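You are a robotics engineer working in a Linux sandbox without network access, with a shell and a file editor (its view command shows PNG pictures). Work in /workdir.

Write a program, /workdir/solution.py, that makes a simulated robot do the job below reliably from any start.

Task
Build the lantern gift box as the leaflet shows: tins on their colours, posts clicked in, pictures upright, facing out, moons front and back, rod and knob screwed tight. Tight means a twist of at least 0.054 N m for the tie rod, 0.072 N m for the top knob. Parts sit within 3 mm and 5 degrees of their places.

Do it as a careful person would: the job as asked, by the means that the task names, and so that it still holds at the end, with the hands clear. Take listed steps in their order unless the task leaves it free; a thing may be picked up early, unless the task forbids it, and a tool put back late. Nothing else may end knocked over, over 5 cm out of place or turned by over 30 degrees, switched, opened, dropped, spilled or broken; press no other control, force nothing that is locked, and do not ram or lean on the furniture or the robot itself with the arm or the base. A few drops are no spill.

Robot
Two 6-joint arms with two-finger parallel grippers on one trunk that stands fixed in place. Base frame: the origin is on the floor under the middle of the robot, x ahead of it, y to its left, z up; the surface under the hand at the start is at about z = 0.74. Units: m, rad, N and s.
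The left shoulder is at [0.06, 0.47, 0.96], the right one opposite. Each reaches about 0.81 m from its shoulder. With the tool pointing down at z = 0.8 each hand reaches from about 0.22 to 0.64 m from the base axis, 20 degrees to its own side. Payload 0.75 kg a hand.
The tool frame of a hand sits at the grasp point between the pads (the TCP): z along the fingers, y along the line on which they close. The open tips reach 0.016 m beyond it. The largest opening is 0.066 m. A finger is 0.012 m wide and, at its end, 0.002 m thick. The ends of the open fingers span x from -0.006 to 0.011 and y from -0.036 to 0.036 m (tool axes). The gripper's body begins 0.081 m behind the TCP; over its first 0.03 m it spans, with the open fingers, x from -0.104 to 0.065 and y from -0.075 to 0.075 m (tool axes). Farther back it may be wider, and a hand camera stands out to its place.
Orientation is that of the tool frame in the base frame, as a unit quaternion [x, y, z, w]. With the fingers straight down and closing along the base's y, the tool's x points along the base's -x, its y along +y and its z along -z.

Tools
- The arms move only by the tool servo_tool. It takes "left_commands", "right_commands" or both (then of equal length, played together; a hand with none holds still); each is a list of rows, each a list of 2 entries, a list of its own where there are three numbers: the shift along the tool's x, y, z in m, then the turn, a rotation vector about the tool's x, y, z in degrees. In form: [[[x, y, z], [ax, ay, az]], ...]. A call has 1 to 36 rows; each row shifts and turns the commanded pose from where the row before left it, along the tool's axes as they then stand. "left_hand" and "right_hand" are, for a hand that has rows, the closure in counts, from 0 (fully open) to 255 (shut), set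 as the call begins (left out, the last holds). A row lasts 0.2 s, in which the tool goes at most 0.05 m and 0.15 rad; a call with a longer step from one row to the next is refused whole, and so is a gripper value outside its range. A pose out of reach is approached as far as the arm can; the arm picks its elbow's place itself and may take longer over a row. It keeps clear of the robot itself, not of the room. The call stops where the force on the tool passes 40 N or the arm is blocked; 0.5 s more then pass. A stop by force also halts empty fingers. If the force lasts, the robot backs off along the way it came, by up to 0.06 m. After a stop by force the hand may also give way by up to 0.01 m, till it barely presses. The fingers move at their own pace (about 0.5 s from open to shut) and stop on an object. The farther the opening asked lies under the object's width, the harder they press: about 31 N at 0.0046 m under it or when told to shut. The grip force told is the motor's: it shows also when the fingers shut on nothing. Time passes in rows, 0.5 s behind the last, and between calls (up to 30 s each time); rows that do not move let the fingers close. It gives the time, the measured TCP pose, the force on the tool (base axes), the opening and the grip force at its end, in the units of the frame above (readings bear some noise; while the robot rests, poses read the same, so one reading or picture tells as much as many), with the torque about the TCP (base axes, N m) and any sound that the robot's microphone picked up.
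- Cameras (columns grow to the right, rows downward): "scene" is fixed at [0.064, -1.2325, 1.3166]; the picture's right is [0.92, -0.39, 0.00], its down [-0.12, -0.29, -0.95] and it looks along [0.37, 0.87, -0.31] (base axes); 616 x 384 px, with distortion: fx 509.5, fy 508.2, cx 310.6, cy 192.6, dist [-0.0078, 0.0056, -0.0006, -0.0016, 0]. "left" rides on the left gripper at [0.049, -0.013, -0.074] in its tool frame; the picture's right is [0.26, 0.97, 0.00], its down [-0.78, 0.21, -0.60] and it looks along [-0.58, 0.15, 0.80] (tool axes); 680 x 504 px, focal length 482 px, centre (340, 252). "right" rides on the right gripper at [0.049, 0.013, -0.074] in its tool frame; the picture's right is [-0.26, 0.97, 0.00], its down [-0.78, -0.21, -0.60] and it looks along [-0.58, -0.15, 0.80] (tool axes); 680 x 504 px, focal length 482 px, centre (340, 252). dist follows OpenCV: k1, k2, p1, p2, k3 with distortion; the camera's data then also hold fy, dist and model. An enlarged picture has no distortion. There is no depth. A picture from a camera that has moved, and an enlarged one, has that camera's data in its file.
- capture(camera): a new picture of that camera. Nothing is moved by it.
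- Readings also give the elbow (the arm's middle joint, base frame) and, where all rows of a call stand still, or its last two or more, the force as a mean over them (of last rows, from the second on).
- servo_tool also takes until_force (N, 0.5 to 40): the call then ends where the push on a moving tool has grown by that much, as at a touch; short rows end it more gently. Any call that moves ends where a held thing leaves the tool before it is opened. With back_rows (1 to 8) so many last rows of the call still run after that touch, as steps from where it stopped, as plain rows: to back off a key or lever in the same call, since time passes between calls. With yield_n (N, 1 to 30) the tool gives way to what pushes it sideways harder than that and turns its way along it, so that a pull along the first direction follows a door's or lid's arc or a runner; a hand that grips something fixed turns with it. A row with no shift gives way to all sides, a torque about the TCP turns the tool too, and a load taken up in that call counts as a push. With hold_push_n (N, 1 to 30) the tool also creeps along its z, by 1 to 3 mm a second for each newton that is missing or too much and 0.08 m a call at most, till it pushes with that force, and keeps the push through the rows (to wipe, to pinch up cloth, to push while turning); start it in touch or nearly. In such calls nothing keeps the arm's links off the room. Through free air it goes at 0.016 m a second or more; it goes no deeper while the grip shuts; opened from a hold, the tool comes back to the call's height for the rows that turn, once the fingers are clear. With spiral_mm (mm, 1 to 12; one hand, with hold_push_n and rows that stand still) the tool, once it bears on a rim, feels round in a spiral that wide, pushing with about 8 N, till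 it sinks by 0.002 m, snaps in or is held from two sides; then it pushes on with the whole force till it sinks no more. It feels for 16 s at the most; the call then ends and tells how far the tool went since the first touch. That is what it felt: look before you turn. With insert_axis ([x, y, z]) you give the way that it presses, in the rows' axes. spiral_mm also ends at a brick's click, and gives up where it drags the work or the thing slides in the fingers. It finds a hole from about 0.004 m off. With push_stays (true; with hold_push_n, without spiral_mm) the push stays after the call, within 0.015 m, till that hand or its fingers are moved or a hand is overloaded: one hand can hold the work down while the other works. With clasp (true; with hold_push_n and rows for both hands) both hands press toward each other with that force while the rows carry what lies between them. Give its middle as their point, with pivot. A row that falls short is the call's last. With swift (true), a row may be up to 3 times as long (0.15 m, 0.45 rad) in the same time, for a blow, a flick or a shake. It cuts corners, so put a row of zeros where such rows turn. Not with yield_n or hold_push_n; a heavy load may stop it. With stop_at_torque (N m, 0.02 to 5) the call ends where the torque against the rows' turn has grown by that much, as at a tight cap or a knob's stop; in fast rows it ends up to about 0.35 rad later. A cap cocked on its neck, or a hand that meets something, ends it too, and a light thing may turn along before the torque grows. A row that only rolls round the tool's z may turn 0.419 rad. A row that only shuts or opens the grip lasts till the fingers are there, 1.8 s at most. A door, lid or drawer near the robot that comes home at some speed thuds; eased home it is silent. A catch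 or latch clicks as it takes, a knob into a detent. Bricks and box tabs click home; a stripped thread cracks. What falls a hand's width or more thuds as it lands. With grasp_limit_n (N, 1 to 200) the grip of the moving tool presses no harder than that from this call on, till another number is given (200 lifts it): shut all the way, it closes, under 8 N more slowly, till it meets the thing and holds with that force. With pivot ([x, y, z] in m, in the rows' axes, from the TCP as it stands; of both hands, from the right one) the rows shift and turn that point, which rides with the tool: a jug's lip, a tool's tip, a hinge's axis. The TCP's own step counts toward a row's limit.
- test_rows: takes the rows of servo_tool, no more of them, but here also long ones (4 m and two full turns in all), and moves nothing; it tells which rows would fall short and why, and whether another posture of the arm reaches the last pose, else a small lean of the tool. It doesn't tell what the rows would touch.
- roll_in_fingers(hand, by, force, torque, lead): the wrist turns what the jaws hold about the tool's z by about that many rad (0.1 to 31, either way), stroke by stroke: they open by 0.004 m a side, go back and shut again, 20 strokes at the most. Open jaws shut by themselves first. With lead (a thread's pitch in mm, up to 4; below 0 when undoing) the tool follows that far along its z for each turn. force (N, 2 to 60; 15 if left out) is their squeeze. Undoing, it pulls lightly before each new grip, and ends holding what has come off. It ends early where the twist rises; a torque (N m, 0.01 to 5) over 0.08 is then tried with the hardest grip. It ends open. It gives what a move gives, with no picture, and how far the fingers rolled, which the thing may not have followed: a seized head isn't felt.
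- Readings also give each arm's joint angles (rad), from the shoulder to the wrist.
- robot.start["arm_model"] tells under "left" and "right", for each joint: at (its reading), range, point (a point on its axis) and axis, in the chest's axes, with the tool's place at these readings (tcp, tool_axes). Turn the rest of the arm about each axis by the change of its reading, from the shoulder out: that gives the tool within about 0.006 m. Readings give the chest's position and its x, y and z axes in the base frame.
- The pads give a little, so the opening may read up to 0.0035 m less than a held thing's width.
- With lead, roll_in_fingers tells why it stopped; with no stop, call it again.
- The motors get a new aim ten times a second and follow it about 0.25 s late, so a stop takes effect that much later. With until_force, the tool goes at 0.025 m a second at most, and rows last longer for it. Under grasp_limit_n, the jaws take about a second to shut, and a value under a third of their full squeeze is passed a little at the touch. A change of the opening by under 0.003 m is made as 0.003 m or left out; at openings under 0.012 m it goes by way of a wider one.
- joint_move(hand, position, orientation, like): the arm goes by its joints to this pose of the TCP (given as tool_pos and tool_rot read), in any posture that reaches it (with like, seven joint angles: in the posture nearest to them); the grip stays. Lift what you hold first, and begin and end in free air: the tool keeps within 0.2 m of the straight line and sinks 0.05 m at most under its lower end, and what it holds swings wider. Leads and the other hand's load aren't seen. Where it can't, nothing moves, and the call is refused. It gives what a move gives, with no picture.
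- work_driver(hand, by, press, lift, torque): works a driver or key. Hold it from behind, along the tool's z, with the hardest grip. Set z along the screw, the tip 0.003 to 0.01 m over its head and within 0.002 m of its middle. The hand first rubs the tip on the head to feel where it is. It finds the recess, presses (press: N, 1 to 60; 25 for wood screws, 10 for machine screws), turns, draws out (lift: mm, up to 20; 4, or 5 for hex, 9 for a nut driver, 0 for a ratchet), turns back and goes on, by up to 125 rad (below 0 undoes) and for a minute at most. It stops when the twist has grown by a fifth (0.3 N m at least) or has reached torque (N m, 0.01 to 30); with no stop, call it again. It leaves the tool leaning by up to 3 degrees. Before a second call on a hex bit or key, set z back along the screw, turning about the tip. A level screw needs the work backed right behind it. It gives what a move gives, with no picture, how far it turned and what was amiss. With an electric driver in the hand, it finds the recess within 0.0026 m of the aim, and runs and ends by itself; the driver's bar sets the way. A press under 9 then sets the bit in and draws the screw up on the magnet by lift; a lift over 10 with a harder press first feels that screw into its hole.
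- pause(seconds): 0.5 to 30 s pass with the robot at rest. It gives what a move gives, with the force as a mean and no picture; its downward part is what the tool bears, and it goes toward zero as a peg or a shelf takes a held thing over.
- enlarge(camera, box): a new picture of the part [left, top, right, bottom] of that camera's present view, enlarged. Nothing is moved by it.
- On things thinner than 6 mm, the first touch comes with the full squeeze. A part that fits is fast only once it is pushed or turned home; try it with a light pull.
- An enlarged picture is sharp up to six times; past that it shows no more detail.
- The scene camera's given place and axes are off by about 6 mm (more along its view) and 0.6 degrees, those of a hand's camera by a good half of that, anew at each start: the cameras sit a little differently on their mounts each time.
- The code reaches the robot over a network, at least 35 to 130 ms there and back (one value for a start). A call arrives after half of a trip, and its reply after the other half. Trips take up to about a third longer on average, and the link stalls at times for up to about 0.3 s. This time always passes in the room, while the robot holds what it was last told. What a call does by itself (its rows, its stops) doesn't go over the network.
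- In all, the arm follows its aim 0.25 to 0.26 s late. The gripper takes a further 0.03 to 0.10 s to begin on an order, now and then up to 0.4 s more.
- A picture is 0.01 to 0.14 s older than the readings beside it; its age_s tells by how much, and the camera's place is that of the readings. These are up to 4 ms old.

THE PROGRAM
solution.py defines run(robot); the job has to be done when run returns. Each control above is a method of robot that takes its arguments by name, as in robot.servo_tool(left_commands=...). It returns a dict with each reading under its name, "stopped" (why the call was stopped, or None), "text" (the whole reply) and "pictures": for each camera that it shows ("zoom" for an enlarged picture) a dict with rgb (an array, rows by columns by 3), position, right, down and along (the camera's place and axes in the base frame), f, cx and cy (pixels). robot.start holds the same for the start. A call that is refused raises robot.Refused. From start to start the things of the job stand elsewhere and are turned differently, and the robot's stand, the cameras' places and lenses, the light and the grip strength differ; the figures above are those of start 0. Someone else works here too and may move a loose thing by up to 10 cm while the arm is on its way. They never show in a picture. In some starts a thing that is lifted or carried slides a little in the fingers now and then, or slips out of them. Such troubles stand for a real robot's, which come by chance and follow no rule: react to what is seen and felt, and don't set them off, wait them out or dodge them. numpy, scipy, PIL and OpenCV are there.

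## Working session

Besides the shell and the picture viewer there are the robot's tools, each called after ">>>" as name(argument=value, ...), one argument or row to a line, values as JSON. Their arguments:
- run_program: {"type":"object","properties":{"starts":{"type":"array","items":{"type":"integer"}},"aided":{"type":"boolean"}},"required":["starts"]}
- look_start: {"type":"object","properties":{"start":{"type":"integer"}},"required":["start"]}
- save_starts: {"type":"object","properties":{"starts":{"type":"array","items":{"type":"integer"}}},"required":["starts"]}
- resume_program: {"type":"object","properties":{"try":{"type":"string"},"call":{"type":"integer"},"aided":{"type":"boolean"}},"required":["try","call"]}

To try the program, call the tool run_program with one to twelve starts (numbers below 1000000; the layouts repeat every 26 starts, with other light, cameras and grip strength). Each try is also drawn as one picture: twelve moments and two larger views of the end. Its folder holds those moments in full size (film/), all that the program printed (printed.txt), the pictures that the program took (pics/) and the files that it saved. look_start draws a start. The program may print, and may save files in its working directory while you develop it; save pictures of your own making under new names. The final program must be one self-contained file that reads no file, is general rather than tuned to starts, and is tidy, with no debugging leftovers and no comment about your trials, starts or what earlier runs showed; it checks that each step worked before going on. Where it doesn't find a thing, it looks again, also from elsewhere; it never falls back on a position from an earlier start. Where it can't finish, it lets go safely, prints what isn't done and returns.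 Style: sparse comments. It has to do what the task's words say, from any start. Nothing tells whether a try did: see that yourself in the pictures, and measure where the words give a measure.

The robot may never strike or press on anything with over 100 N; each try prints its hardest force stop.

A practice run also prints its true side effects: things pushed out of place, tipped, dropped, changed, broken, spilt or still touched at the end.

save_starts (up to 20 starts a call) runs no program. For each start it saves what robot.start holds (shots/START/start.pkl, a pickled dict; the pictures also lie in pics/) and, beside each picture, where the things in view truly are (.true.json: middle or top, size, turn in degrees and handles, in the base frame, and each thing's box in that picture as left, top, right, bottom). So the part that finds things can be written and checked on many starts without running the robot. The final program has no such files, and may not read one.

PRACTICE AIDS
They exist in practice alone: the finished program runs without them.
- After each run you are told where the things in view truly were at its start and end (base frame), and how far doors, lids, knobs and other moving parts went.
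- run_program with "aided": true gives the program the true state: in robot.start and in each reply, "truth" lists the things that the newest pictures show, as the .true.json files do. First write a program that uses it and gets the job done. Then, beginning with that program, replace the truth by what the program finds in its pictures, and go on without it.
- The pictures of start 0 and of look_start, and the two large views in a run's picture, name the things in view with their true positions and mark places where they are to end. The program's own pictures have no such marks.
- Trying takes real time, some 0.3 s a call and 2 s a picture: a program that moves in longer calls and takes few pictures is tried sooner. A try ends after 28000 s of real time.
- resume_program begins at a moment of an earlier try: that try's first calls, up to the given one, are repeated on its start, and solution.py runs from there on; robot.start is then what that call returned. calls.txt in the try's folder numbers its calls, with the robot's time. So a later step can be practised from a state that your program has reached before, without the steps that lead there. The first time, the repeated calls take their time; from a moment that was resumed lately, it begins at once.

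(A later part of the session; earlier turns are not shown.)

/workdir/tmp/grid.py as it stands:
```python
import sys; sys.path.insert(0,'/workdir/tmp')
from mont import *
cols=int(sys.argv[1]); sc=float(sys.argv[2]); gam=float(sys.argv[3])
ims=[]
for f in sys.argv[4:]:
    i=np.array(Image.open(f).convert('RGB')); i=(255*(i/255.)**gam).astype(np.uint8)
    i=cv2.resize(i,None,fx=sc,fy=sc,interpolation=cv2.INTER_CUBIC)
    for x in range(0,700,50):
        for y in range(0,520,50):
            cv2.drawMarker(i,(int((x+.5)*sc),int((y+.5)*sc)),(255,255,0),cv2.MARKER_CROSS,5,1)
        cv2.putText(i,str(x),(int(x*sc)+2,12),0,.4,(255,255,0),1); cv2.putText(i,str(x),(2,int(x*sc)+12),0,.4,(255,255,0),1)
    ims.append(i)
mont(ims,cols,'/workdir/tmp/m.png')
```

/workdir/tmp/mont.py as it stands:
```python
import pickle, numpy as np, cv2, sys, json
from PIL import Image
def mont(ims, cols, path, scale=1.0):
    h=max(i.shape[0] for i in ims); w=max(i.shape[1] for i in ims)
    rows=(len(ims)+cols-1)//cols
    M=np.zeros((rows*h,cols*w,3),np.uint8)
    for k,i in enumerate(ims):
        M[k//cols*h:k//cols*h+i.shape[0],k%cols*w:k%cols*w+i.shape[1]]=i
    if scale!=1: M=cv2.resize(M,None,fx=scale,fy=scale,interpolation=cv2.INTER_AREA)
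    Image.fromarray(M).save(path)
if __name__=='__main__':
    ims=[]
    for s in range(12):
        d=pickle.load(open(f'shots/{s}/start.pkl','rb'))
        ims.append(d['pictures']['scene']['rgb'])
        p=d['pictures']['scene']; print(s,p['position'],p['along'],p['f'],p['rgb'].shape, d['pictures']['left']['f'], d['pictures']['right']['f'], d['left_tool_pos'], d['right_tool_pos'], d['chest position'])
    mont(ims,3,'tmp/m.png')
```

View /workdir/tmp/m.png

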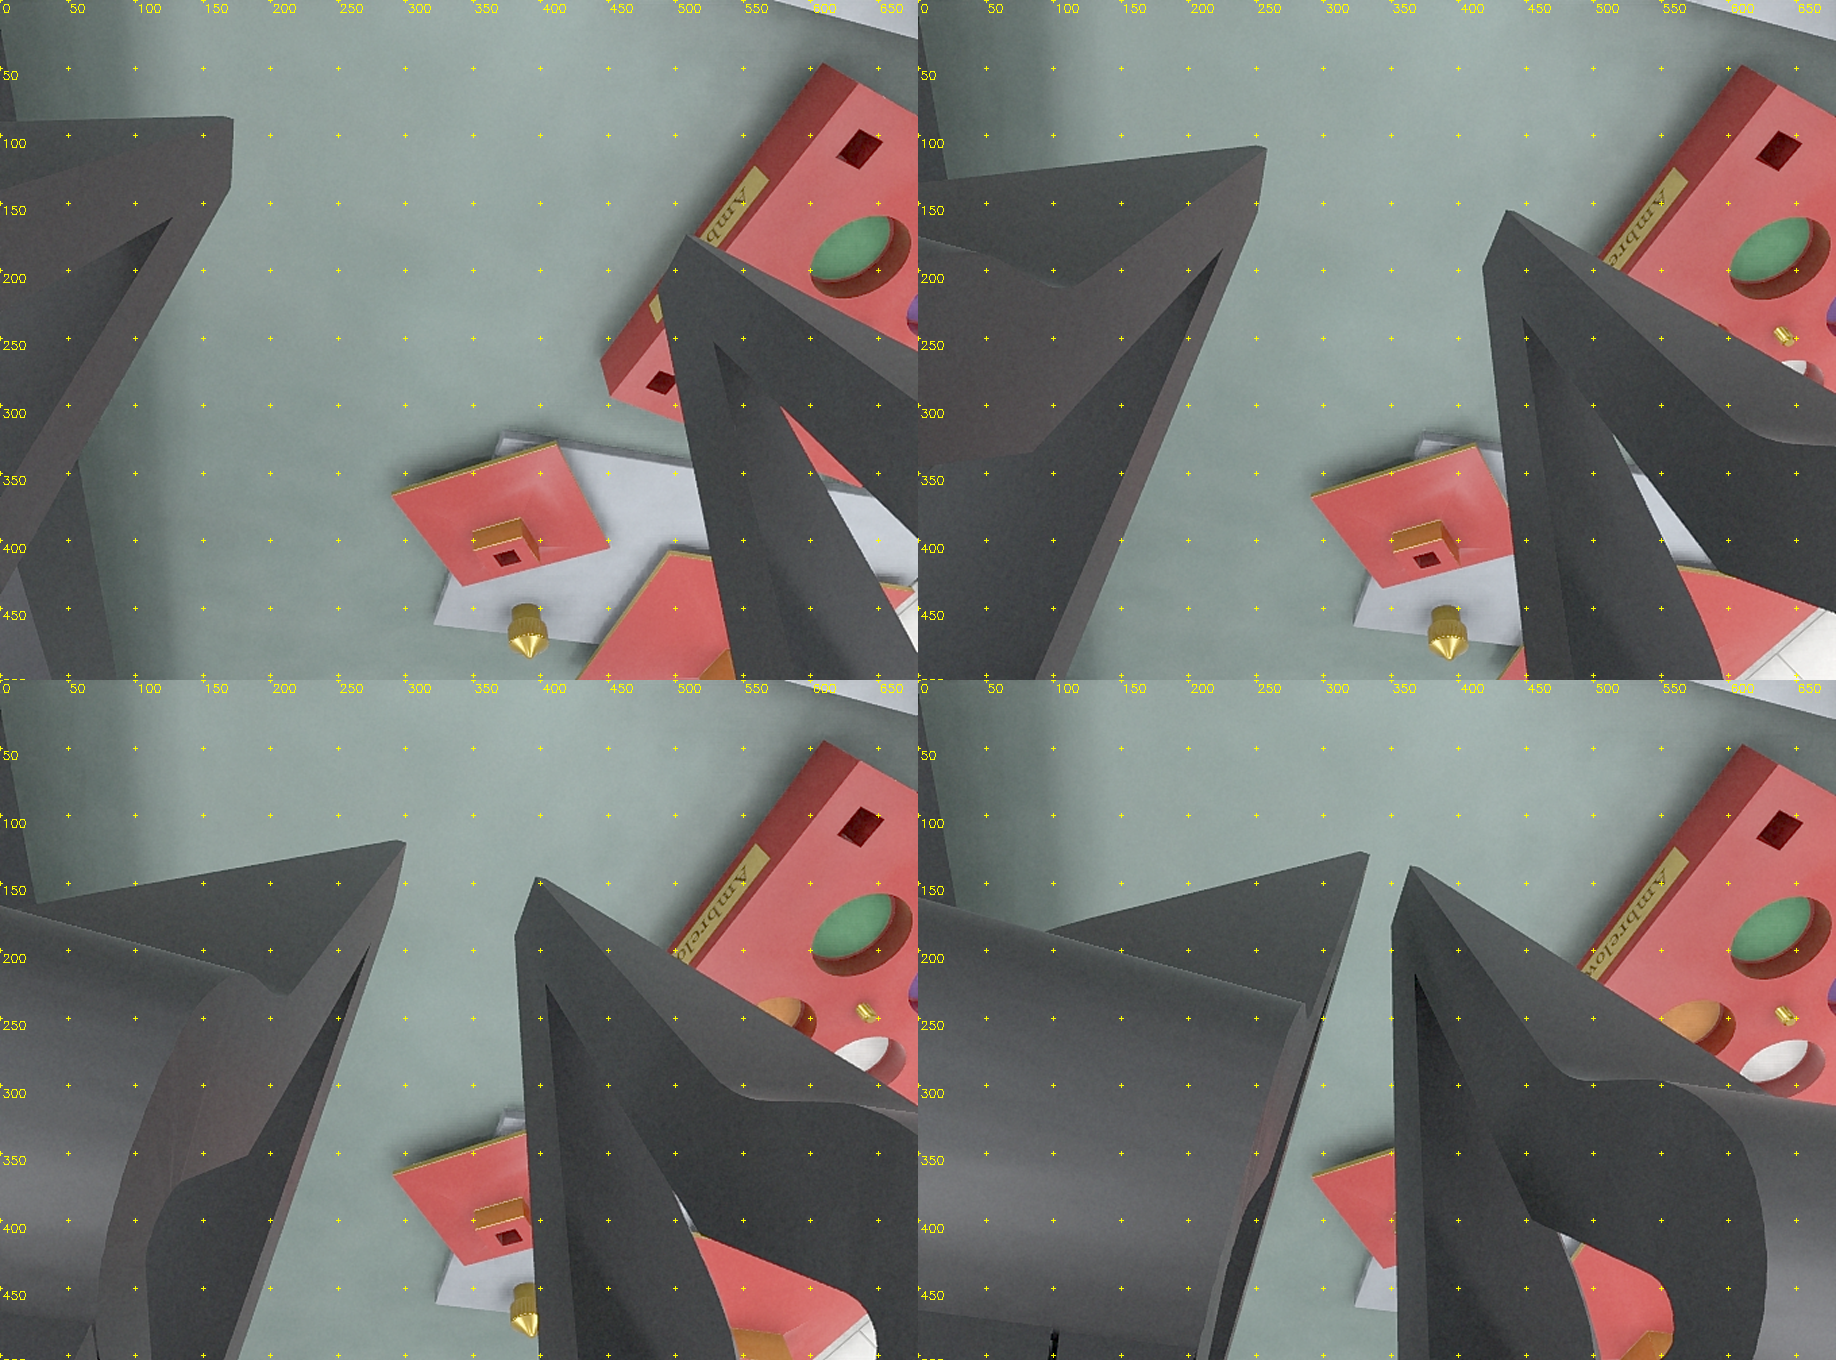

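```bash
mkdir -p /workdir/src; cd /workdir; cat > src/a_geom.py <<'E'
"""Builds the lantern gift box with two soft arms, guided by edge models fitted to the hand cameras' pictures."""
import itertools

import cv2
import numpy as np
from scipy.spatial import ConvexHull
from scipy.spatial.transform import Rotation

MM = 1e-3
DEG = np.pi / 180
EX, EY, EZ = np.eye(3)


class Trouble(Exception):
    pass


# ---------------------------------------------------------------- geometry

def unit(v):
    v = np.asarray(v, float)
    return v / np.maximum(np.linalg.norm(v, axis=-1, keepdims=True), 1e-12)


def norm(v):
    return float(np.linalg.norm(v))


def rot(v):
    return cv2.Rodrigues(np.asarray(v, float))[0]


def rotvec(R):
    return Rotation.from_matrix(R[:3, :3]).as_rotvec()


def frame(p=(0, 0, 0), R=None):
    T = np.eye(4)
    T[:3, 3] = p
    if R is not None:
        T[:3, :3] = R
    return T


def level(x, y, z, yaw=0.0):
    return frame((x, y, z), rot(EZ * yaw))


def inv(T):
    return frame(-T[:3, :3].T @ T[:3, 3], T[:3, :3].T)


def apply(T, P):
    return np.asarray(P, float) @ T[:3, :3].T + T[:3, 3]


def twist(x):
    return frame(x[:3], rot(x[3:]))


def untwist(T):
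    return np.r_[T[:3, 3], rotvec(T)]


def shifted(T, d):
    return frame(T[:3, 3] + d, T[:3, :3])


def yaw_of(T):
    return float(np.arctan2(T[1, 0] - T[0, 1], T[0, 0] + T[1, 1]))


def wrap(a, period=2 * np.pi):
    return (a + period / 2) % period - period / 2


def angle(a, b):
    return float(np.arccos(np.clip(unit(a) @ unit(b), -1, 1)))


def swing(a, b):
    """The least rotation that takes direction a to b."""
    return rot(unit(np.cross(a, b)) * angle(a, b))


def aim(heading, tilt=0.0, roll=0.0):
    """Tool axes: fingers down, then tilted out toward the heading, then rolled."""
    return rot(EZ * heading) @ rot(-EY * tilt) @ np.diag([-1.0, 1.0, -1.0]) @ rot(EZ * roll)


def blend(A, B, s):
    return frame(A[:3, 3] + s * (B[:3, 3] - A[:3, 3]), A[:3, :3] @ rot(s * rotvec(A[:3, :3].T @ B[:3, :3])))
E
cat > src/b_vision.py <<'E'
# ---------------------------------------------------------------- edge models

# Colour contrasts: weights on R, G, B whose sum is higher inside an edge than outside.
ANY = np.zeros(3)
RED = np.array([0.7, -0.7, 0.0])
GOLD = np.array([0.0, 0.7, -0.7])
WARM = np.array([0.7, 0.0, -0.7])
BRIGHT = np.full(3, 0.58)
DARK = -BRIGHT


class Shape:
    """Convex solids that hide things, and sampled edges that show in pictures (sizes in mm)."""

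    def __init__(self):
        self.solids, self.rows, self.lathes = [], [], []

    def solid(self, points):
        points = np.asarray(points, float) * MM
        planes = np.unique(ConvexHull(points).equations.round(7), axis=0)
        middle = (points.min(0) + points.max(0)) / 2
        self.solids.append((planes, middle, np.linalg.norm(points - middle, axis=1).max()))
        return self

    def samples(self, P, tangent, inward, n1, n2, contrast):
        """An edge shows where just one of the faces n1 and n2 looks at the camera."""
        columns = [P * MM, unit(tangent), unit(inward), unit(n1), unit(n2), contrast]
        self.rows.append(np.hstack([np.broadcast_to(c, P.shape) for c in columns]))

    def line(self, a, b, inward, n1, n2=ANY, contrast=ANY):
        a, b = np.array(a, float), np.array(b, float)
        length = norm(b - a)
        trim = min(1.0, 0.2 * length) / length
        t = np.linspace(trim, 1 - trim, int(np.clip(length / 0.7, 4, 120)))[:, None]
        self.samples(a + t * (b - a), b - a, inward, n1, n2, contrast)

    def outline(self, corners, normal, contrast, hole=False):
        corners = np.array(corners, float)
        for a, b in zip(corners, np.roll(corners, -1, 0)):
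            inward = np.cross(normal, b - a)
            inward *= np.sign(inward @ (corners.mean(0) - a)) * (-1 if hole else 1)
            self.line(a, b, inward, normal, contrast=contrast)

    def circle(self, centre, r, contrast, hole=False, normal=EZ, rim=False):
        t = np.linspace(0, 2 * np.pi, int(np.clip(8 * r, 24, 120)), endpoint=False)
        out = np.c_[np.cos(t), np.sin(t), 0 * t]
        inward = -out - normal if rim else out if hole else -out
        self.samples(centre + r * out, np.cross(EZ, out), inward, normal, out if rim else ANY, contrast)

    def box(self, lo, hi, contrast=None):
        self.solid(list(itertools.product(*zip(lo, hi))))
        if contrast is not None:
            for k, s, t in itertools.product(range(3), (0, 1), (0, 1)):
                i, j = (k + 1) % 3, (k + 2) % 3
                a, b = np.array(lo, float), np.array(hi, float)
                a[i] = b[i] = (lo, hi)[s][i]
                a[j] = b[j] = (lo, hi)[t][j]
                n1, n2 = np.eye(3)[i] * (2 * s - 1), np.eye(3)[j] * (2 * t - 1)
                self.line(a, b, -n1 - n2, n1, n2, contrast)
        return self

    def lathe(self, profile, contrast=None):
        """A convex body of revolution about z, given as (radius, height) pairs."""
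        t = np.arange(16) * np.pi / 8
        self.solid(np.vstack([np.c_[r * np.cos(t), r * np.sin(t), 0 * t + z] for r, z in profile]))
        if contrast is not None:
            self.lathes += [(np.array(a) * MM, np.array(b) * MM, contrast) for a, b in zip(profile, profile[1:])]
        return self

    def edges(self, eye):
        """Rows of point, tangent, inward direction and contrast for the edges that face the eye."""
        if len(self.rows) != 1:
            self.rows = [np.vstack(self.rows + [np.zeros((0, 18))])]
        E = self.rows[0]
        view = unit(eye - E[:, :3])
        d1, d2 = (E[:, 9:12] * view).sum(1), (E[:, 12:15] * view).sum(1)
        flat = ~E[:, 12:15].any(1)
        keep = np.where(flat, d1 > 0.12, (d1 > 0) != (d2 > 0))
        out = [np.c_[E[keep, :9], E[keep, 15:]]]
        for (r0, z0), (r1, z1), contrast in self.lathes:
            nr, nz = unit([z1 - z0, r0 - r1])
            c = (nr * r0 + nz * (z0 - eye[2])) / (nr * np.hypot(eye[0], eye[1]) + 1e-12)
            if abs(c) < 0.98:
                t = np.linspace(0.06, 0.94, int(np.clip(np.hypot(r1 - r0, z1 - z0) / 0.0007, 4, 150)))[:, None]
                for side in (-1, 1):
                    phi = np.arctan2(eye[1], eye[0]) + side * np.arccos(c)
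                    radial = np.array([np.cos(phi), np.sin(phi), 0])
                    a, b = r0 * radial + z0 * EZ, r1 * radial + z1 * EZ
                    rest = np.r_[unit(b - a), -nr * radial - nz * EZ, contrast]
                    out.append(np.c_[a + t * (b - a), np.tile(rest, (len(t), 1))])
        return np.vstack(out)

    def hides(self, eye, P, margin):
        hidden = np.zeros(len(P), bool)
        D = P - eye
        length = np.linalg.norm(D, axis=1)
        D = D / length[:, None]
        for planes, middle, radius in self.solids:
            m = middle - eye
            along = np.clip(D @ m, 0, length)
            near = np.flatnonzero((m @ m - 2 * along * (D @ m) + along ** 2 < (radius + 0.004) ** 2) & ~hidden)
            if len(near):
                slope = D[near] @ planes[:, :3].T
                slope[np.abs(slope) < 1e-9] = 1e-9
                t = (margin - planes[:, :3] @ eye - planes[:, 3]) / slope
                enter = np.where(slope < 0, t, 0.003).max(1)
                leave = np.where(slope > 0, t, np.inf).min(1)
                hidden[near] = enter < np.minimum(leave, length[near] - max(6 * margin, 0))
        return hidden


class Body:
    """A pose, relative to a parent if it has one, and what is to be seen there."""

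    def __init__(self, name, shape=None, T=None, parent=None):
        self.name, self.shape, self.parent = name, shape, parent
        self.T = np.eye(4) if T is None else T

    @property
    def pose(self):
        return self.T if self.parent is None else self.parent.pose @ self.T

    @property
    def place(self):
        return self.pose[:3, 3]

    def attach(self, parent):
        pose = self.pose
        self.parent, self.T = parent, pose if parent is None else inv(parent.pose) @ pose

    def rides_on(self, other):
        return self is other or (self.parent is not None and self.parent.rides_on(other))


class View:
    def __init__(self, picture, camera):
        self.camera, self.rgb = camera, picture["rgb"]
        self.image = cv2.GaussianBlur(self.rgb.astype(np.float32), (0, 0), 0.8)
        self.f, self.centre = picture["f"], np.array([picture["cx"], picture["cy"]]) - 0.5
        self.size = np.array(self.rgb.shape[1::-1])

    def project(self, P):
        C = apply(inv(self.camera.pose), P)
        return C[..., :2] / np.maximum(C[..., 2:], 1e-4) * self.f + self.centre

    def inside(self, uv, margin=4):
        return ((uv > margin) & (uv < self.size - margin)).all(-1)

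    def ray(self, uv):
        uv = np.asarray(uv, float)
        return np.concatenate([(uv - self.centre) / self.f, np.ones_like(uv[..., :1])], -1) @ self.camera.pose[:3, :3].T

    def onto(self, uv, z):
        d, eye = self.ray(uv), self.camera.place
        return eye + d * (z - eye[2]) / np.minimum(d[..., 2:], -1e-6)

    def sample(self, uv):
        uv = uv.astype(np.float32)
        return cv2.remap(self.image, uv[..., 0], uv[..., 1], cv2.INTER_LINEAR, borderMode=cv2.BORDER_REPLICATE)

    def clear(self, P, scene, owner=None, margin=0.0008):
        """Which of these points lie in the picture with nothing before them."""
        free = self.inside(self.project(P))
        for body in scene:
            i = np.flatnonzero(free)
            if len(i) and body.shape is not None:
                back = inv(body.pose)
                free[i] = ~body.shape.hides(apply(back, self.camera.place), apply(back, P[i]),
                                            -0.00015 if body is owner else margin)
        return free

    def edges(self, body, scene, spacing=4.0):
        """The body's visible edges: points in its own frame, outward picture normals, contrasts."""
        pose = body.pose
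        E = body.shape.edges(apply(inv(pose), self.camera.place))
        P = apply(pose, E[:, :3])
        uv = self.project(P)
        tangent = unit(self.project(P + 1e-4 * E[:, 3:6] @ pose[:3, :3].T) - uv)
        normal = np.c_[-tangent[:, 1], tangent[:, 0]]
        inward = self.project(P + 1e-4 * E[:, 6:9] @ pose[:3, :3].T) - uv
        normal *= np.where((normal * inward).sum(1) > 0, -1, 1)[:, None]
        i = np.flatnonzero(self.inside(uv))
        cells = np.c_[uv[i] // spacing, np.round(normal[i] * 1.2)]
        i = i[np.unique(cells, axis=0, return_index=True)[1]] if len(i) else i
        i = i[self.clear(P[i], scene, body)]
        return E[i, :3], normal[i], E[i, 9:]

    def search(self, uv, normal, contrast, reach):
        """Offsets along the normals to the best edge within reach, and where there is one."""
        step = 0.5 if reach < 7 else 1.0
        t = np.arange(-np.ceil(reach) - 2, np.ceil(reach) + 2.01, step)
        line = uv[:, None] + t[None, :, None] * normal[:, None]
        side = normal[:, None, ::-1] * [-1, 1]
        profile = sum(self.sample(line + s * side) for s in (-1.6, 0, 1.6)) / 3
        k = int(1 / step)
        change, t = profile[:, :-2 * k] - profile[:, 2 * k:], t[k:-k]
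        g = np.where(contrast.any(1)[:, None], (change * contrast[:, None]).sum(2), np.linalg.norm(change, axis=2))
        peak = (g[:, 1:-1] >= g[:, :-2]) & (g[:, 1:-1] > g[:, 2:]) & (g[:, 1:-1] > 4.0)
        score = np.where(peak, np.sqrt(np.abs(g[:, 1:-1])) * np.exp(-0.5 * (t[1:-1] / reach) ** 2), 0)
        best, i = score.argmax(1) + 1, np.arange(len(uv))
        a, b, c = g[i, best - 1], g[i, best], g[i, best + 1]
        return t[best] + 0.5 * step * (a - c) / np.minimum(a - 2 * b + c, -1e-6), peak.any(1)

    def slide(self, bodies, scene, reach, rolls=(0.0,)):
        """The shift (px) and roll about the picture's middle that lay the bodies' edges best on the picture."""
        rows = [(self.project(apply(b.pose, P)), n, c) for b in bodies for P, n, c in [self.edges(b, scene, 6.0)]]
        uv, normal, contrast = (np.vstack(x) for x in zip(*rows))
        if len(uv) < 6:
            return np.zeros(2), 0.0
        k = max(2, int(np.ceil(reach / 24)))
        small = cv2.GaussianBlur(cv2.resize(self.image, None, fx=1 / k, fy=1 / k, interpolation=cv2.INTER_AREA), (0, 0), 0.9)
        r = int(np.ceil(reach / k))
        pad = r + 40
        gx, gy = (np.pad(cv2.Sobel(small, -1, *d) / 4, ((pad, pad), (pad, pad), (0, 0))) for d in ((1, 0), (0, 1)))
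        pick = np.linspace(0, len(uv) - 1, min(len(uv), 350)).astype(int)
        offsets = np.arange(-r, r + 1)
        nearness = np.exp(-0.15 * (offsets[:, None] ** 2 + offsets ** 2) / r ** 2)
        best = (-np.inf, np.zeros(2), 0.0)
        for roll in rolls:
            turn = rot(EZ * roll)[:2, :2]
            at = np.round(((uv[pick] - self.centre) @ turn.T + self.centre + 0.5) / k - 0.5).astype(int) + pad
            total = np.zeros_like(nearness)
            for (x, y), n, c in zip(at, normal[pick] @ turn.T, contrast[pick]):
                window = np.s_[y - r:y + r + 1, x - r:x + r + 1]
                change = -n[0] * gx[window] - n[1] * gy[window]
                if change.shape[:2] == total.shape:
                    g = np.maximum(change @ c, 0) if c.any() else 0.5 * np.linalg.norm(change, axis=2)
                    total += g / (g + 10)
            total *= nearness
            y, x = np.unravel_index(total.argmax(), total.shape)
            if total[y, x] > best[0]:
                best = (total[y, x], np.array([x - r, y - r], float) * k, roll)
        return best[1:]


class Loose:
    """How far a body may be off (mm and degrees along the axes of a pivot frame that rides on it)."""

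    def __init__(self, body, shift, turn, pivot=None):
        self.body = body
        self.sigma = np.r_[np.broadcast_to(shift, 3) * MM, np.broadcast_to(turn, 3) * DEG]
        self.pivot = np.eye(4) if pivot is None else pivot
        self.start = body.T @ self.pivot

    @property
    def offset(self):
        return untwist(inv(self.start) @ self.body.T @ self.pivot)

    def undo(self):
        self.body.T = self.start @ inv(self.pivot)


class Fit:
    """Moves the loose bodies and cameras till the targets' edges lie on those in the views."""

    def __init__(self, views, targets, loose, scene, reaches=(8, 5, 3, 2)):
        self.loose, self.matches = loose, []
        weight = np.concatenate([1 / x.sigma for x in loose])
        self.information = np.diag(weight ** 2)
        for n, reach in enumerate(reaches):
            if n < 2 or n == len(reaches) - 1:
                found = [(v, b) + v.edges(b, scene) for v in views for b in targets]
            self.matches = []
            for view, body, P, normal, contrast in found:
                if len(P):
                    scale = max(1.0, view.f / 480) ** (0.9 if n < len(reaches) - 1 else 0.5)
                    uv = view.project(apply(body.pose, P))
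                    offset, ok = view.search(uv, normal, contrast, reach * scale)
                    goal = uv + offset[:, None] * normal
                    self.matches.append((view, body, P[ok], normal[ok], goal[ok], len(P), scale))
            for spread in (0.6, 0.35, 0.22, 0.18):
                self.improve(weight, reach * spread)

    def improve(self, weight, spread):
        H = np.diag(weight ** 2)
        g = -weight ** 2 * np.concatenate([x.offset for x in self.loose])
        for view, body, P, normal, goal, _, scale in self.matches:
            P = apply(body.pose, P)
            miss = ((goal - view.project(P)) * normal).sum(1)
            J = self.slope(view, body, P, normal)
            w = 1 / (1 + (miss / (spread * scale)) ** 2) ** 2 / (scale * max(1.0, 2 * spread)) ** 2
            H += J.T @ (J * w[:, None])
            g += J.T @ (w * miss)
        self.information = H
        for x, step in zip(self.loose, np.linalg.solve(H, g).reshape(-1, 6)):
            x.body.T = x.body.T @ x.pivot @ twist(step) @ inv(x.pivot)

    def slope(self, view, body, P, normal):
        camera = view.camera.pose
        C = apply(inv(camera), P)
        d = np.c_[normal, -(normal * C[:, :2]).sum(1) / C[:, 2]] * view.f / C[:, 2:]
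        return self.along(P, d @ camera[:3, :3].T, body, view.camera)

    def along(self, P, d, body, other):
        columns = []
        for x in self.loose:
            sign = body.rides_on(x.body) - other.rides_on(x.body)
            T = x.body.pose @ x.pivot
            columns.append(sign * np.c_[d @ T[:3, :3], np.cross(P - T[:3, 3], d) @ T[:3, :3]])
        return np.hstack(columns)

    def support(self, body=None, view=None):
        """How many expected edge points were found in place, and their share."""
        hits = total = 0
        for v, b, P, normal, goal, count, scale in self.matches:
            if body in (None, b) and view in (None, v):
                hits += int((np.abs(((goal - v.project(apply(b.pose, P))) * normal).sum(1)) < 0.9 * scale).sum())
                total += count
        return hits, hits / max(total, 1)

    def doubt(self, point, body, other):
        """Standard deviations of where a point of one body lies to another, along the room's axes."""
        J = self.along(np.tile(point, (3, 1)), np.eye(3), body, other)
        return np.sqrt(np.diag(J @ np.linalg.solve(self.information, J.T)))

    def undo(self):
        for x in self.loose:
            x.undo()
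E
cat > dev/tools.py <<'E'
import json,pickle,glob,sys
from PIL import Image
sys.path.insert(0,'/workdir/tmp')
from mont import mont
from scipy.optimize import least_squares
np.set_printoptions(precision=3, suppress=True, linewidth=200)
def load(path):
    d=json.load(open(path+'.json')); d['rgb']=np.array(Image.open(path+'.png').convert('RGB'))
    for k in ('position','right','down','along'): d[k]=np.array(d[k])
    return d
def campose(d): return frame(d['position'],Rotation.from_matrix(np.c_[d['right'],d['down'],d['along']]).as_matrix())
def draw(view,bodies,scene=None):
    im=view.rgb.copy()
    for b in bodies:
        if b.shape is None: continue
        P,n,c=view.edges(b,scene or bodies)
        if not len(P): continue
        uv=view.project(apply(b.pose,P)); sc=max(1,view.f/480)**.5; o,ok=view.search(uv,n,c,2*sc); ok&=np.abs(o)<.9*sc
        for u,k in zip(uv,ok): cv2.circle(im,(int(u[0]*16),int(u[1]*16)),13,(0,255,255) if k else (255,0,255),-1,cv2.LINE_AA,4)
    return im
def pnp(view,P,uv):
    T0=view.camera.T.copy()
    def r(x):
        view.camera.T=T0@twist(x); return np.r_[(view.project(np.array(P,float))-uv).ravel(),x*30]
    r(least_squares(r,np.zeros(6)).x)
def truth(s):
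    T={}
    for f in glob.glob(f'/workdir/shots/{s}/pics/*.true.json'):
        for t in json.load(open(f))['things']: T[(t['name'],tuple(t['centre']))]=t
    return list(T.values())
def tune(build,par,keys,views,loose,rounds=3,reaches=(4,3,2)):
    """fit shape parameters: build(par) sets shapes/poses and returns (targets, scene)"""
    par=dict(par)
    for it in range(rounds):
        tg,sc=build(par); F=Fit(views,tg,loose(),sc,reaches)
        rows=[];rhs=[]
        base=[]
        for v,b,P,n,goal,cnt,s in F.matches:
            if not len(P): base.append(None); continue
            eye=apply(inv(b.pose),v.camera.place); E=b.shape.edges(eye)
            W=apply(b.pose,P); miss=((goal-v.project(W))*n).sum(1)
            base.append((W,miss,F.slope(v,b,W,n),[]))
        from scipy.spatial import cKDTree
        for k in keys:
            q=dict(par); q[k]+=0.02; tg2,_=build(q)
            for (v,b,P,n,goal,cnt,s),B in zip(F.matches,base):
                if B is None: continue
                E=b.shape.edges(apply(inv(b.pose),v.camera.place)); W2=apply(b.pose,E[:,:3]); d,i=cKDTree(W2).query(B[0])
                B[3].append(np.where(d<2e-4,((v.project(W2[i])-v.project(B[0]))*n).sum(1)/0.02,0))
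        build(par)
        wgt=np.r_[np.concatenate([1/x.sigma for x in F.loose]),np.full(len(keys),.3)]
        H=np.diag(wgt**2); g=np.zeros(len(wgt))
        for m,B in zip(F.matches,base):
            if B is None: continue
            J=np.c_[B[2],np.array(B[3]).T]; w=1/(1+(B[1]/(m[-1]*(1.5 if it<rounds-2 else .6)))**2)**2/m[-1]**2
            H+=J.T@(J*w[:,None]); g+=J.T@(w*B[1])
        st=np.linalg.solve(H,g); sd=np.sqrt(np.diag(np.linalg.inv(H)))
        for x,step in zip(F.loose,st[:-len(keys)].reshape(-1,6)): x.body.T=x.body.T@x.pivot@twist(step)@inv(x.pivot)
        for k,d in zip(keys,st[-len(keys):]): par[k]+=d
    print(' '.join(f'{k}={par[k]:.2f}({s:.2f})' for k,s in zip(keys,sd[-len(keys):])), F.support())
    build(par); return par
E
cat > tmp/mfing.py <<'E'
for f in ('src/a_geom.py','src/b_vision.py','dev/tools.py'): exec(open(f).read())
M={}
for side in ('left','right'):
    Ms=[]
    for s in range(26):
        st=pickle.load(open(f'shots/{s}/start.pkl','rb')); m=st['arm_model'][side]
        T=frame(st[side+'_tool_pos'],Rotation.from_quat(st[side+'_tool_rot']).as_matrix()); Ms.append(inv(T)@campose(st['pictures'][side]))
    Ms=np.array(Ms); print(side,Ms.mean(0).round(4).tolist(),Ms.std(0).max()); M[side]=frame(Ms.mean(0)[:3,3],Rotation.from_matrix(Ms.mean(0)[:3,:3]).as_matrix())
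pickle.dump(M,open('tmp/mount.pkl','wb'))
cam=Body('c',T=M['left']); v=View(load('runs/007_start0/pics/009_left'),cam)
def onplane(u,y,off=(0,0)):
    d=v.ray((np.array(u)-off)/1.35-.5); e=cam.place; return (e+d*(y*MM-e[1])/d[1])*1000
for o,off,L,R in ((65.9,(0,0),[(234,119),(231,188),(80,460)],[(686,235),(663,296),(735,680)]),(35.2,(918,0),[(1267,148),(1257,211),(1067,680),(1070,287),(1032,451)],[(1506,210),(1482,268),(1528,680),(1760,437)])):
    print([onplane(u,-o/2,off) for u in L]); print([onplane(u,o/2,off) for u in R])
E
python3 tmp/mfing.py
```

```text
left [[0.2563, -0.7755, -0.577, 0.0486], [0.9666, 0.2055, 0.1531, -0.0129], [-0.0002, -0.597, 0.8023, -0.0735], [0.0, 0.0, 0.0, 1.0]] 0.0011823844288033178
right [[-0.2565, -0.7757, -0.5766, 0.0485], [0.9665, -0.206, -0.1528, 0.0129], [-0.0003, -0.5965, 0.8026, -0.0733], [0.0, 0.0, 0.0, 1.0]] 0.0013622534999910606
[array([ 16.465, -32.95 ,   6.772]), array([  6.934, -32.95 ,   7.3  ]), array([  1.768, -32.95 , -36.176])]
[array([12.192, 32.95 , 16.748]), array([ 2.485, 32.95 , 13.982]), array([-11.206,  32.95 , -39.89 ])]
[array([ 22.767, -17.6  ,  -8.971]), array([ 15.19 , -17.6  ,  -8.137]), array([ 22.75, -17.6 , -61.99]), array([ 39.274, -17.6  , -61.011]), array([ 36.375, -17.6  , -63.358])]
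[array([11.245, 17.6  , 19.209]), array([ 0.609, 17.6  , 19.147]), array([ -9.541,  17.6  , -42.564]), array([ 26.587,  17.6  , -44.521])]
```

```bash
cd /workdir; cat > tmp/mfing.py <<'E'
for f in ('src/a_geom.py','src/b_vision.py','dev/tools.py'): exec(open(f).read())
M=pickle.load(open('tmp/mount.pkl','rb'))
hand=Body('h'); cam=Body('c',T=M['left'].copy(),parent=hand); v=View(load('runs/007_start0/pics/009_left'),cam)
def onplane(u,y,off=(0,0)):
    d=v.ray((np.array(u)-off)/1.35-.5); e=cam.place; return (e+d*(y*MM-e[1])/d[1])*1000
D=((65.9,(0,0),[(234,119),(231,188),(80,460)],[(686,235),(663,296),(735,680)]),(35.2,(918,0),[(1267,148),(1257,211),(1067,680),(1070,287),(1032,451)],[(1506,210),(1482,268),(1528,680),(1760,437)]),(18.9,(0,680),[(406,843),(393,904),(238,1360),(280,996)],[(536,877),(514,937),(540,1360),(750,1099)]))
def r(x):
    cam.T=M['left']@frame(); cam.T[:3,3]+=[0,x[0]*MM,0]; o=[]
    for op,off,L,R in D:
        for s,U in((-1,L),(1,R)):
            for k in (0,1): o+=list(v.project(np.array([x[2+2*k],s*(op/2+x[1]),x[3+2*k]])*MM)-((np.array(U[k])-off)/1.35-.5))
    return np.array(o)
s=least_squares(r,[0,0,11,16,0,16]); print(s.x,s.fun)
for op,off,L,R in D:
    print([onplane(u,-op/2-s.x[1],off).round(1).tolist() for u in L]); print([onplane(u,op/2+s.x[1],off).round(1).tolist() for u in R])
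E
python3 tmp/mfing.py
```

```text
[ 1.727 -0.147 13.783 13.163  4.313 12.188] [ 0.042  0.706 -2.024  0.021  0.102 -0.697 -2.249 -4.392  0.013  0.718 -1.034  2.128  0.762 -0.334  2.104  0.043  1.193  0.562  0.33   2.276 -0.394 -0.719  1.164 -0.786]
[[13.9, -32.8, 13.1], [3.6, -32.8, 13.7], [-1.9, -32.8, -33.2]]
[[13.7, 32.8, 13.1], [4.4, 32.8, 10.4], [-8.8, 32.8, -41.3]]
[[14.0, -17.5, 12.8], [3.9, -17.5, 14.0], [14.0, -17.5, -58.1], [36.1, -17.5, -56.8], [32.3, -17.5, -59.9]]
[[13.5, 17.5, 13.5], [3.6, 17.5, 13.5], [-6.0, 17.5, -44.5], [27.9, 17.5, -46.3]]
[[8.9, -9.3, 25.6], [0.7, -9.3, 20.1], [78.4, -9.3, -87.2], [58.3, -9.3, -86.4]]
[[13.9, 9.3, 12.7], [3.7, 9.3, 12.9], [-2.6, 9.3, -47.0], [29.9, 9.3, -48.9]]
```

```bash
cd /workdir; cat > tmp/mfing.py <<'E'
for f in ('src/a_geom.py','src/b_vision.py','dev/tools.py'): exec(open(f).read())
M=pickle.load(open('tmp/mount.pkl','rb'))
hand=Body('h'); cam=Body('c',T=M['left'].copy(),parent=hand); v=View(load('runs/007_start0/pics/009_left'),cam)
D=((65.9,(0,0),[(234,119),(231,188),(80,460),(0,121),(224,116)],[(686,235),(663,296),(735,680),(918,350),(692,236)]),
(35.2,(918,0),[(1267,148),(1257,211),(1067,680),(918,181),(1258,145),(1070,287)],[(1506,210),(1482,268),(1528,680),(1836,392),(1513,211),(1760,437)]),
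(18.9,(0,680),[(406,843),(393,904),(238,1360),(37,904),(397,840),(280,996),(248,974),(0,907)],[(536,877),(514,937),(540,1360),(850,1073),(543,878),(750,1099)]),
(5.9,(918,680),[(1370,854),None,None,(1046,931),(1361,851),None,(1304,1003),(918,899)],[(1410,866),(1391,927),(1397,1360),(1760,1095),(1417,867),(1580,1079)]))
def dline(a,b,u):
    a,b=v.project(a*MM),v.project(b*MM); t=unit(b-a); return (u-a)@[-t[1],t[0]]
def r(x):
    cam.T=M['left']@frame(); cam.T[:3,3]+=[0,x[0]*MM,0]; o=[]
    A,B,C,E,F,G,H=x[1:22].reshape(7,3)
    for op,off,L,R in D:
        for s,U in((-1,L),(1,R)):
            f=lambda p:np.array([p[0],s*(p[1]+op/2),p[2]]); U=[None if u is None else (np.array(u)-off)/1.35-.5 for u in U]+[None]*3
            for k,p in ((0,A),(1,B),(4,E),(5,G),(6,H)):
                if U[k] is not None: o+=list((v.project(f(p)*MM)-U[k])*(.1 if k>4 else 1))
            if U[2] is not None: o.append(dline(f(B),f(C),U[2]))
            o.append(dline(f(E),f(F),U[3]))
    return np.r_[o,C[2]+40,F[2]+40,.1*H[1]-.4]
s=least_squares(r,[0,11,0,16,0,0,16,-8,3,-40,11,2,16,25,15,-40,28,4,-46,33,4,-52]); print(s.x[0],s.x[1:].reshape(-1,3),s.fun.round(1))
E
python3 tmp/mfing.py
```

```text
1.8059152352897503 [[ 13.721  -0.053  13.311]
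 [  4.681  -0.379  11.417]
 [-16.634   5.378 -40.   ]
 [ 13.676   1.227  13.89 ]
 [ 23.022  27.093 -40.   ]
 [ 23.725   6.347 -40.536]
 [ 30.325   6.937 -47.995]] [-0.7  0.5 -2.3  0.1  0.3  0.1 -1.6  2.4 -0.2 -0.8 -1.9 -4.2  0.3 -1.2 -0.4 -2.5 -0.9  0.5 -0.6  2.4 -0.7  0.1 -0.6  0.2 -1.5  3.3  0.6 -0.4  1.8  0.1  0.9 -0.6  0.4 -0.1 -0.3 -2.8  0.3  0.3  1.2
  2.6  0.4 -0.1  0.1  0.2  0.  -0.   1.3  1.3 -0.5 -0.7  0.5 -0.8  0.2 -0.9 -0.4 -0.3 -1.1  4.9 -0.1  0.7  0.   0.3  0.   0.  -0.7 -0.3 -0.8 -0.4 -0.8  0.8 -0.9 -0.3 -0.2  0.2  4.3 -0.   0.   0.3]
```

```bash
cd /workdir; cat > tmp/mfing2.py <<'E'
for f in ('src/a_geom.py','src/b_vision.py','dev/tools.py'): exec(open(f).read())
M=pickle.load(open('tmp/mount.pkl','rb'))
data=[]
for n,o in (('009',65.9),('011',50.3),('013',35.2),('016',18.9),('018',5.9)):
    data.append((View(load(f'runs/007_start0/pics/{n}_left'),Body('c',T=M['left'].copy())),o,0))
data.append((View(load('runs/006_start0/pics/030_right'),Body('c',T=M['right'].copy())),65.9,1))
data.append((View(load('runs/006_start0/pics/041_right'),Body('c',T=M['right'].copy())),65.9,1))
g0=np.array([13.7,0,13.3, 4.2,0,12.4, -16.6,5.4,-40, 13.7,1.3,13.6, 23,27,-40])
x=np.r_[0,1.8,0,0,0,0, 0,0,0,0,0,0, g0, g0*0]
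def lines(x,v,o,c):
    v.camera.T=frame(M[('left','right')[c]][:3,3]+x[6*c:6*c+3]*MM,rot(x[6*c+3:6*c+6]*DEG)@M[('left','right')[c]][:3,:3]); out=[]
    for s in (-1,1):
        A,B,C,E,F=((x[12:27]+s*x[27:42]).reshape(5,3)+[0,o/2,0])*[1,s,1]*MM
        mid=(A+B+C+F)/4
        for a,b,t0,t1 in ((A,B,.15,.85),(B,C,.04,.75),(E,F,.04,.55)):
            P=a+np.linspace(t0,t1,30)[:,None]*(b-a); uv=v.project(P); t=unit(uv[-1]-uv[0]); n=np.array([-t[1],t[0]])
            if n@(v.project(mid)-uv[15])>0: n=-n
            out.append((uv,np.tile(n,(30,1))))
    return np.vstack([a for a,b in out]),np.vstack([b for a,b in out])
for R in (25,15,10,6,4,3,2):
    obs=[]
    for v,o,c in data:
        uv,n=lines(x,v,o,c); off,ok=v.search(uv,n,np.tile(DARK,(len(uv),1)),R); ok&=v.inside(uv); obs.append((uv+off[:,None]*n,n,ok))
    def r(x):
        return np.concatenate([((lines(x,*d)[0]-g)*n).sum(1)[ok] for d,(g,n,ok) in zip(data,obs)]+[x[:3]/3,x[3:6]/.4,x[6:9]/3,x[9:12]/.4,(x[12:27]-g0)/3,x[27:]*ASYM])
    ASYM=3
    s=least_squares(r,x,loss='cauchy',f_scale=R/4); x=s.x
print(x[:12],x[12:27].reshape(5,3),x[27:].reshape(5,3),np.percentile(np.abs(s.fun),[50,80,90]))
ims=[]
for d in data[:6]:
    im=d[0].rgb.copy()
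    for u in lines(x,*d)[0]: cv2.circle(im,(int(u[0]*16),int(u[1]*16)),13,(0,255,255),-1,cv2.LINE_AA,4)
    ims.append(im)
mont(ims,3,'tmp/m.png',.8)
E
python3 tmp/mfing2.py
```

```text
[ 0.09   1.859 -0.49   0.066 -0.116  0.033  3.029  0.779 -3.806  0.028  0.175  0.035] [[ 13.541   0.003  13.653]
 [  3.374  -0.079  13.598]
 [-16.77    5.534 -39.938]
 [ 13.342   1.541  13.628]
 [ 23.774  25.373 -40.205]] [[ 0.     0.058 -0.361]
 [-0.044  0.126 -0.082]
 [ 0.076 -0.04  -0.028]
 [-0.026 -0.028 -0.017]
 [-0.036 -0.151 -0.047]] [0.134 0.317 0.539]
```

View /workdir/tmp/m.png

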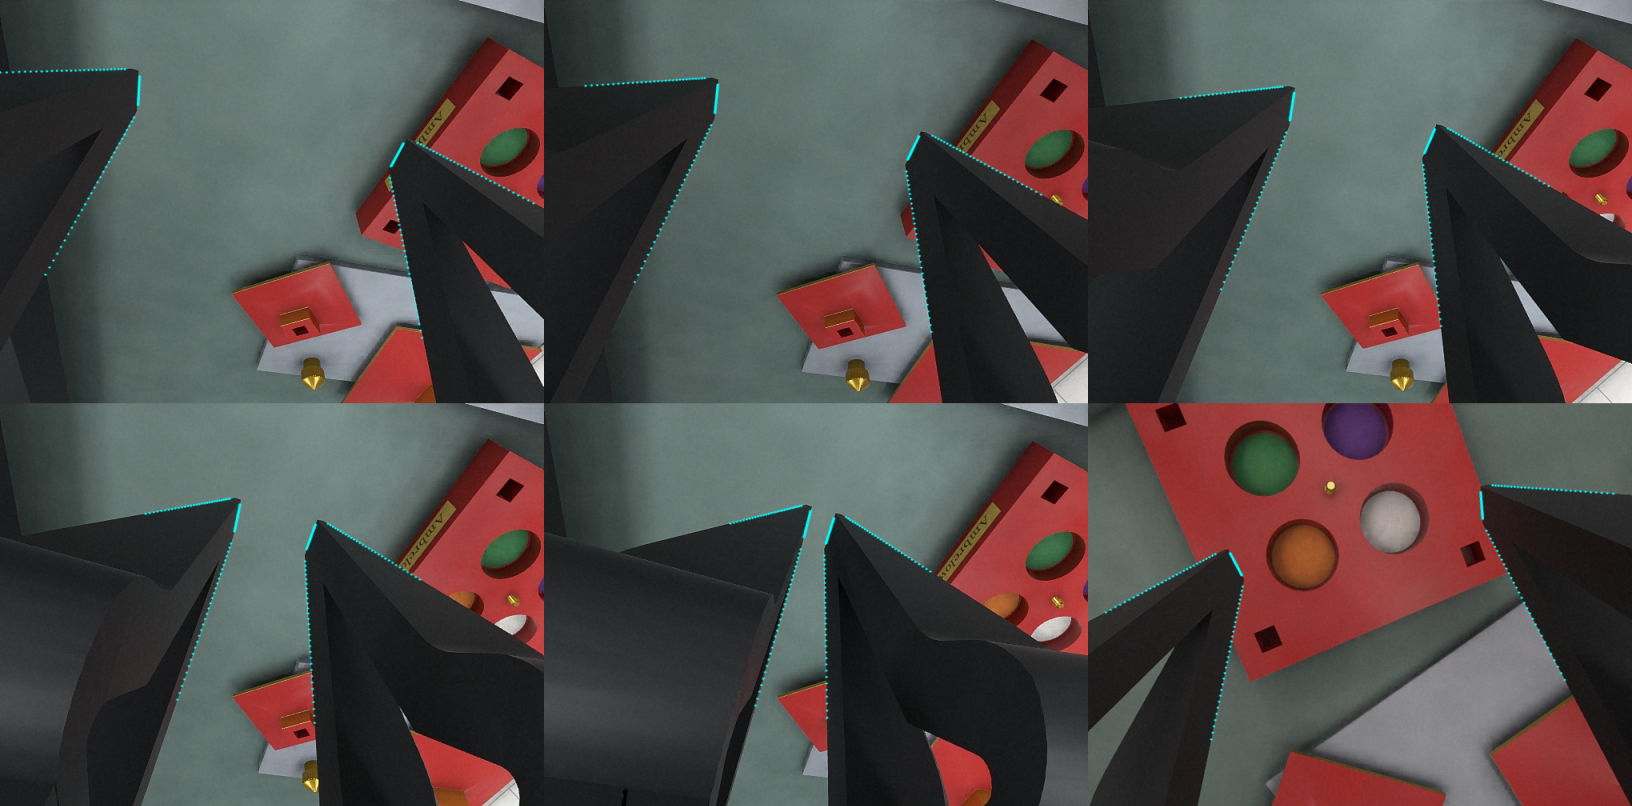

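```bash
cd /workdir; cat > tmp/mrack.py <<'E'
for f in ('src/a_geom.py','src/b_vision.py','dev/tools.py'): exec(open(f).read())
M=pickle.load(open('tmp/mount.pkl','rb'))
def fingers(opening,dx=0,dz=0):
    S=Shape()
    for s in (-1,1):
        def at(*p): return (np.array(p,float).reshape(-1,3)+[dx,opening/2,dz])*[1,s,1]
        A,B,C,E,F=at(13.5,0,13.6, 3.4,0,13.6, -16.8,5.5,-40, 13.35,1.55,13.6, 23.8,25.4,-40)
        S.solid(np.vstack([A,B,C,E,F,at(3.4,1.5,13.6, 23.8,5.5,-40, -16.8,25,-40, -26,9,-66, -26,28,-66, 24,9,-66, 24,28,-66)]))
        S.solid(np.vstack([at(x,y,z) for y in (6.5,28) for x,z in ((22,-40),(31,-46),(35,-55),(32,-64),(22,-68))]))
        for a,b,t in ((A,B,1),(B,C,.6),(E,F,.5)):
            S.line(a,a+t*(b-a),(A+B+C+F)/4-a,EX*.5-EZ,contrast=DARK)
    return S
if __name__=='__main__':
  offs=[]
  for s in range(26):
    st=pickle.load(open(f'shots/{s}/start.pkl','rb'))
    for side in ('left','right'):
        hand=Body('h',fingers(66)); cam=Body('c',T=M[side].copy(),parent=hand); v=View(st['pictures'][side],cam)
        lo=Loose(cam,3,.3)
        sh,_=v.slide([hand],[],45); cam.T=cam.T@frame(np.r_[-sh/v.f*.1,0])
        F=Fit([v],[hand],[lo],[],(20,12,6,3,2))
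        offs.append(np.r_[(cam.T[:3,3]-M[side][:3,3])*1000,rotvec(cam.T[:3,:3]@M[side][:3,:3].T)/DEG,F.support()[1]])
  offs=np.array(offs); print(offs[:8]); print(offs.mean(0),offs.std(0),np.sort(offs[:,-1])[:8])
E
python3 tmp/mrack.py; python3 tmp/grid.py 2 1.35 0.8 runs/006_start0/pics/0{02,08,14,20}_left.png
```

```text
[[-0.112  1.643 -0.073  0.057 -0.094 -0.102  1.   ]
 [ 3.277  0.711 -4.06   0.094  0.116 -0.062  1.   ]
 [ 6.803  2.094 -4.777 -0.154  0.023 -0.144  1.   ]
 [ 1.402 -3.211 -0.503 -0.117  0.174  0.42   0.972]
 [ 5.79  -0.709  1.163 -0.101  0.235 -0.03   0.91 ]
 [ 5.085 -1.471 -1.412  0.333  0.266 -0.205  0.994]
 [ 8.936 -1.235  0.098 -0.119  0.189  0.031  0.556]
 [ 1.345 -0.388  5.34   0.115  0.09   0.147  0.963]]
[ 4.043 -0.241 -1.45   0.016  0.183  0.016  0.898] [2.202 2.005 2.523 0.152 0.123 0.273 0.151] [0.272 0.556 0.623 0.638 0.646 0.652 0.659 0.665]
```

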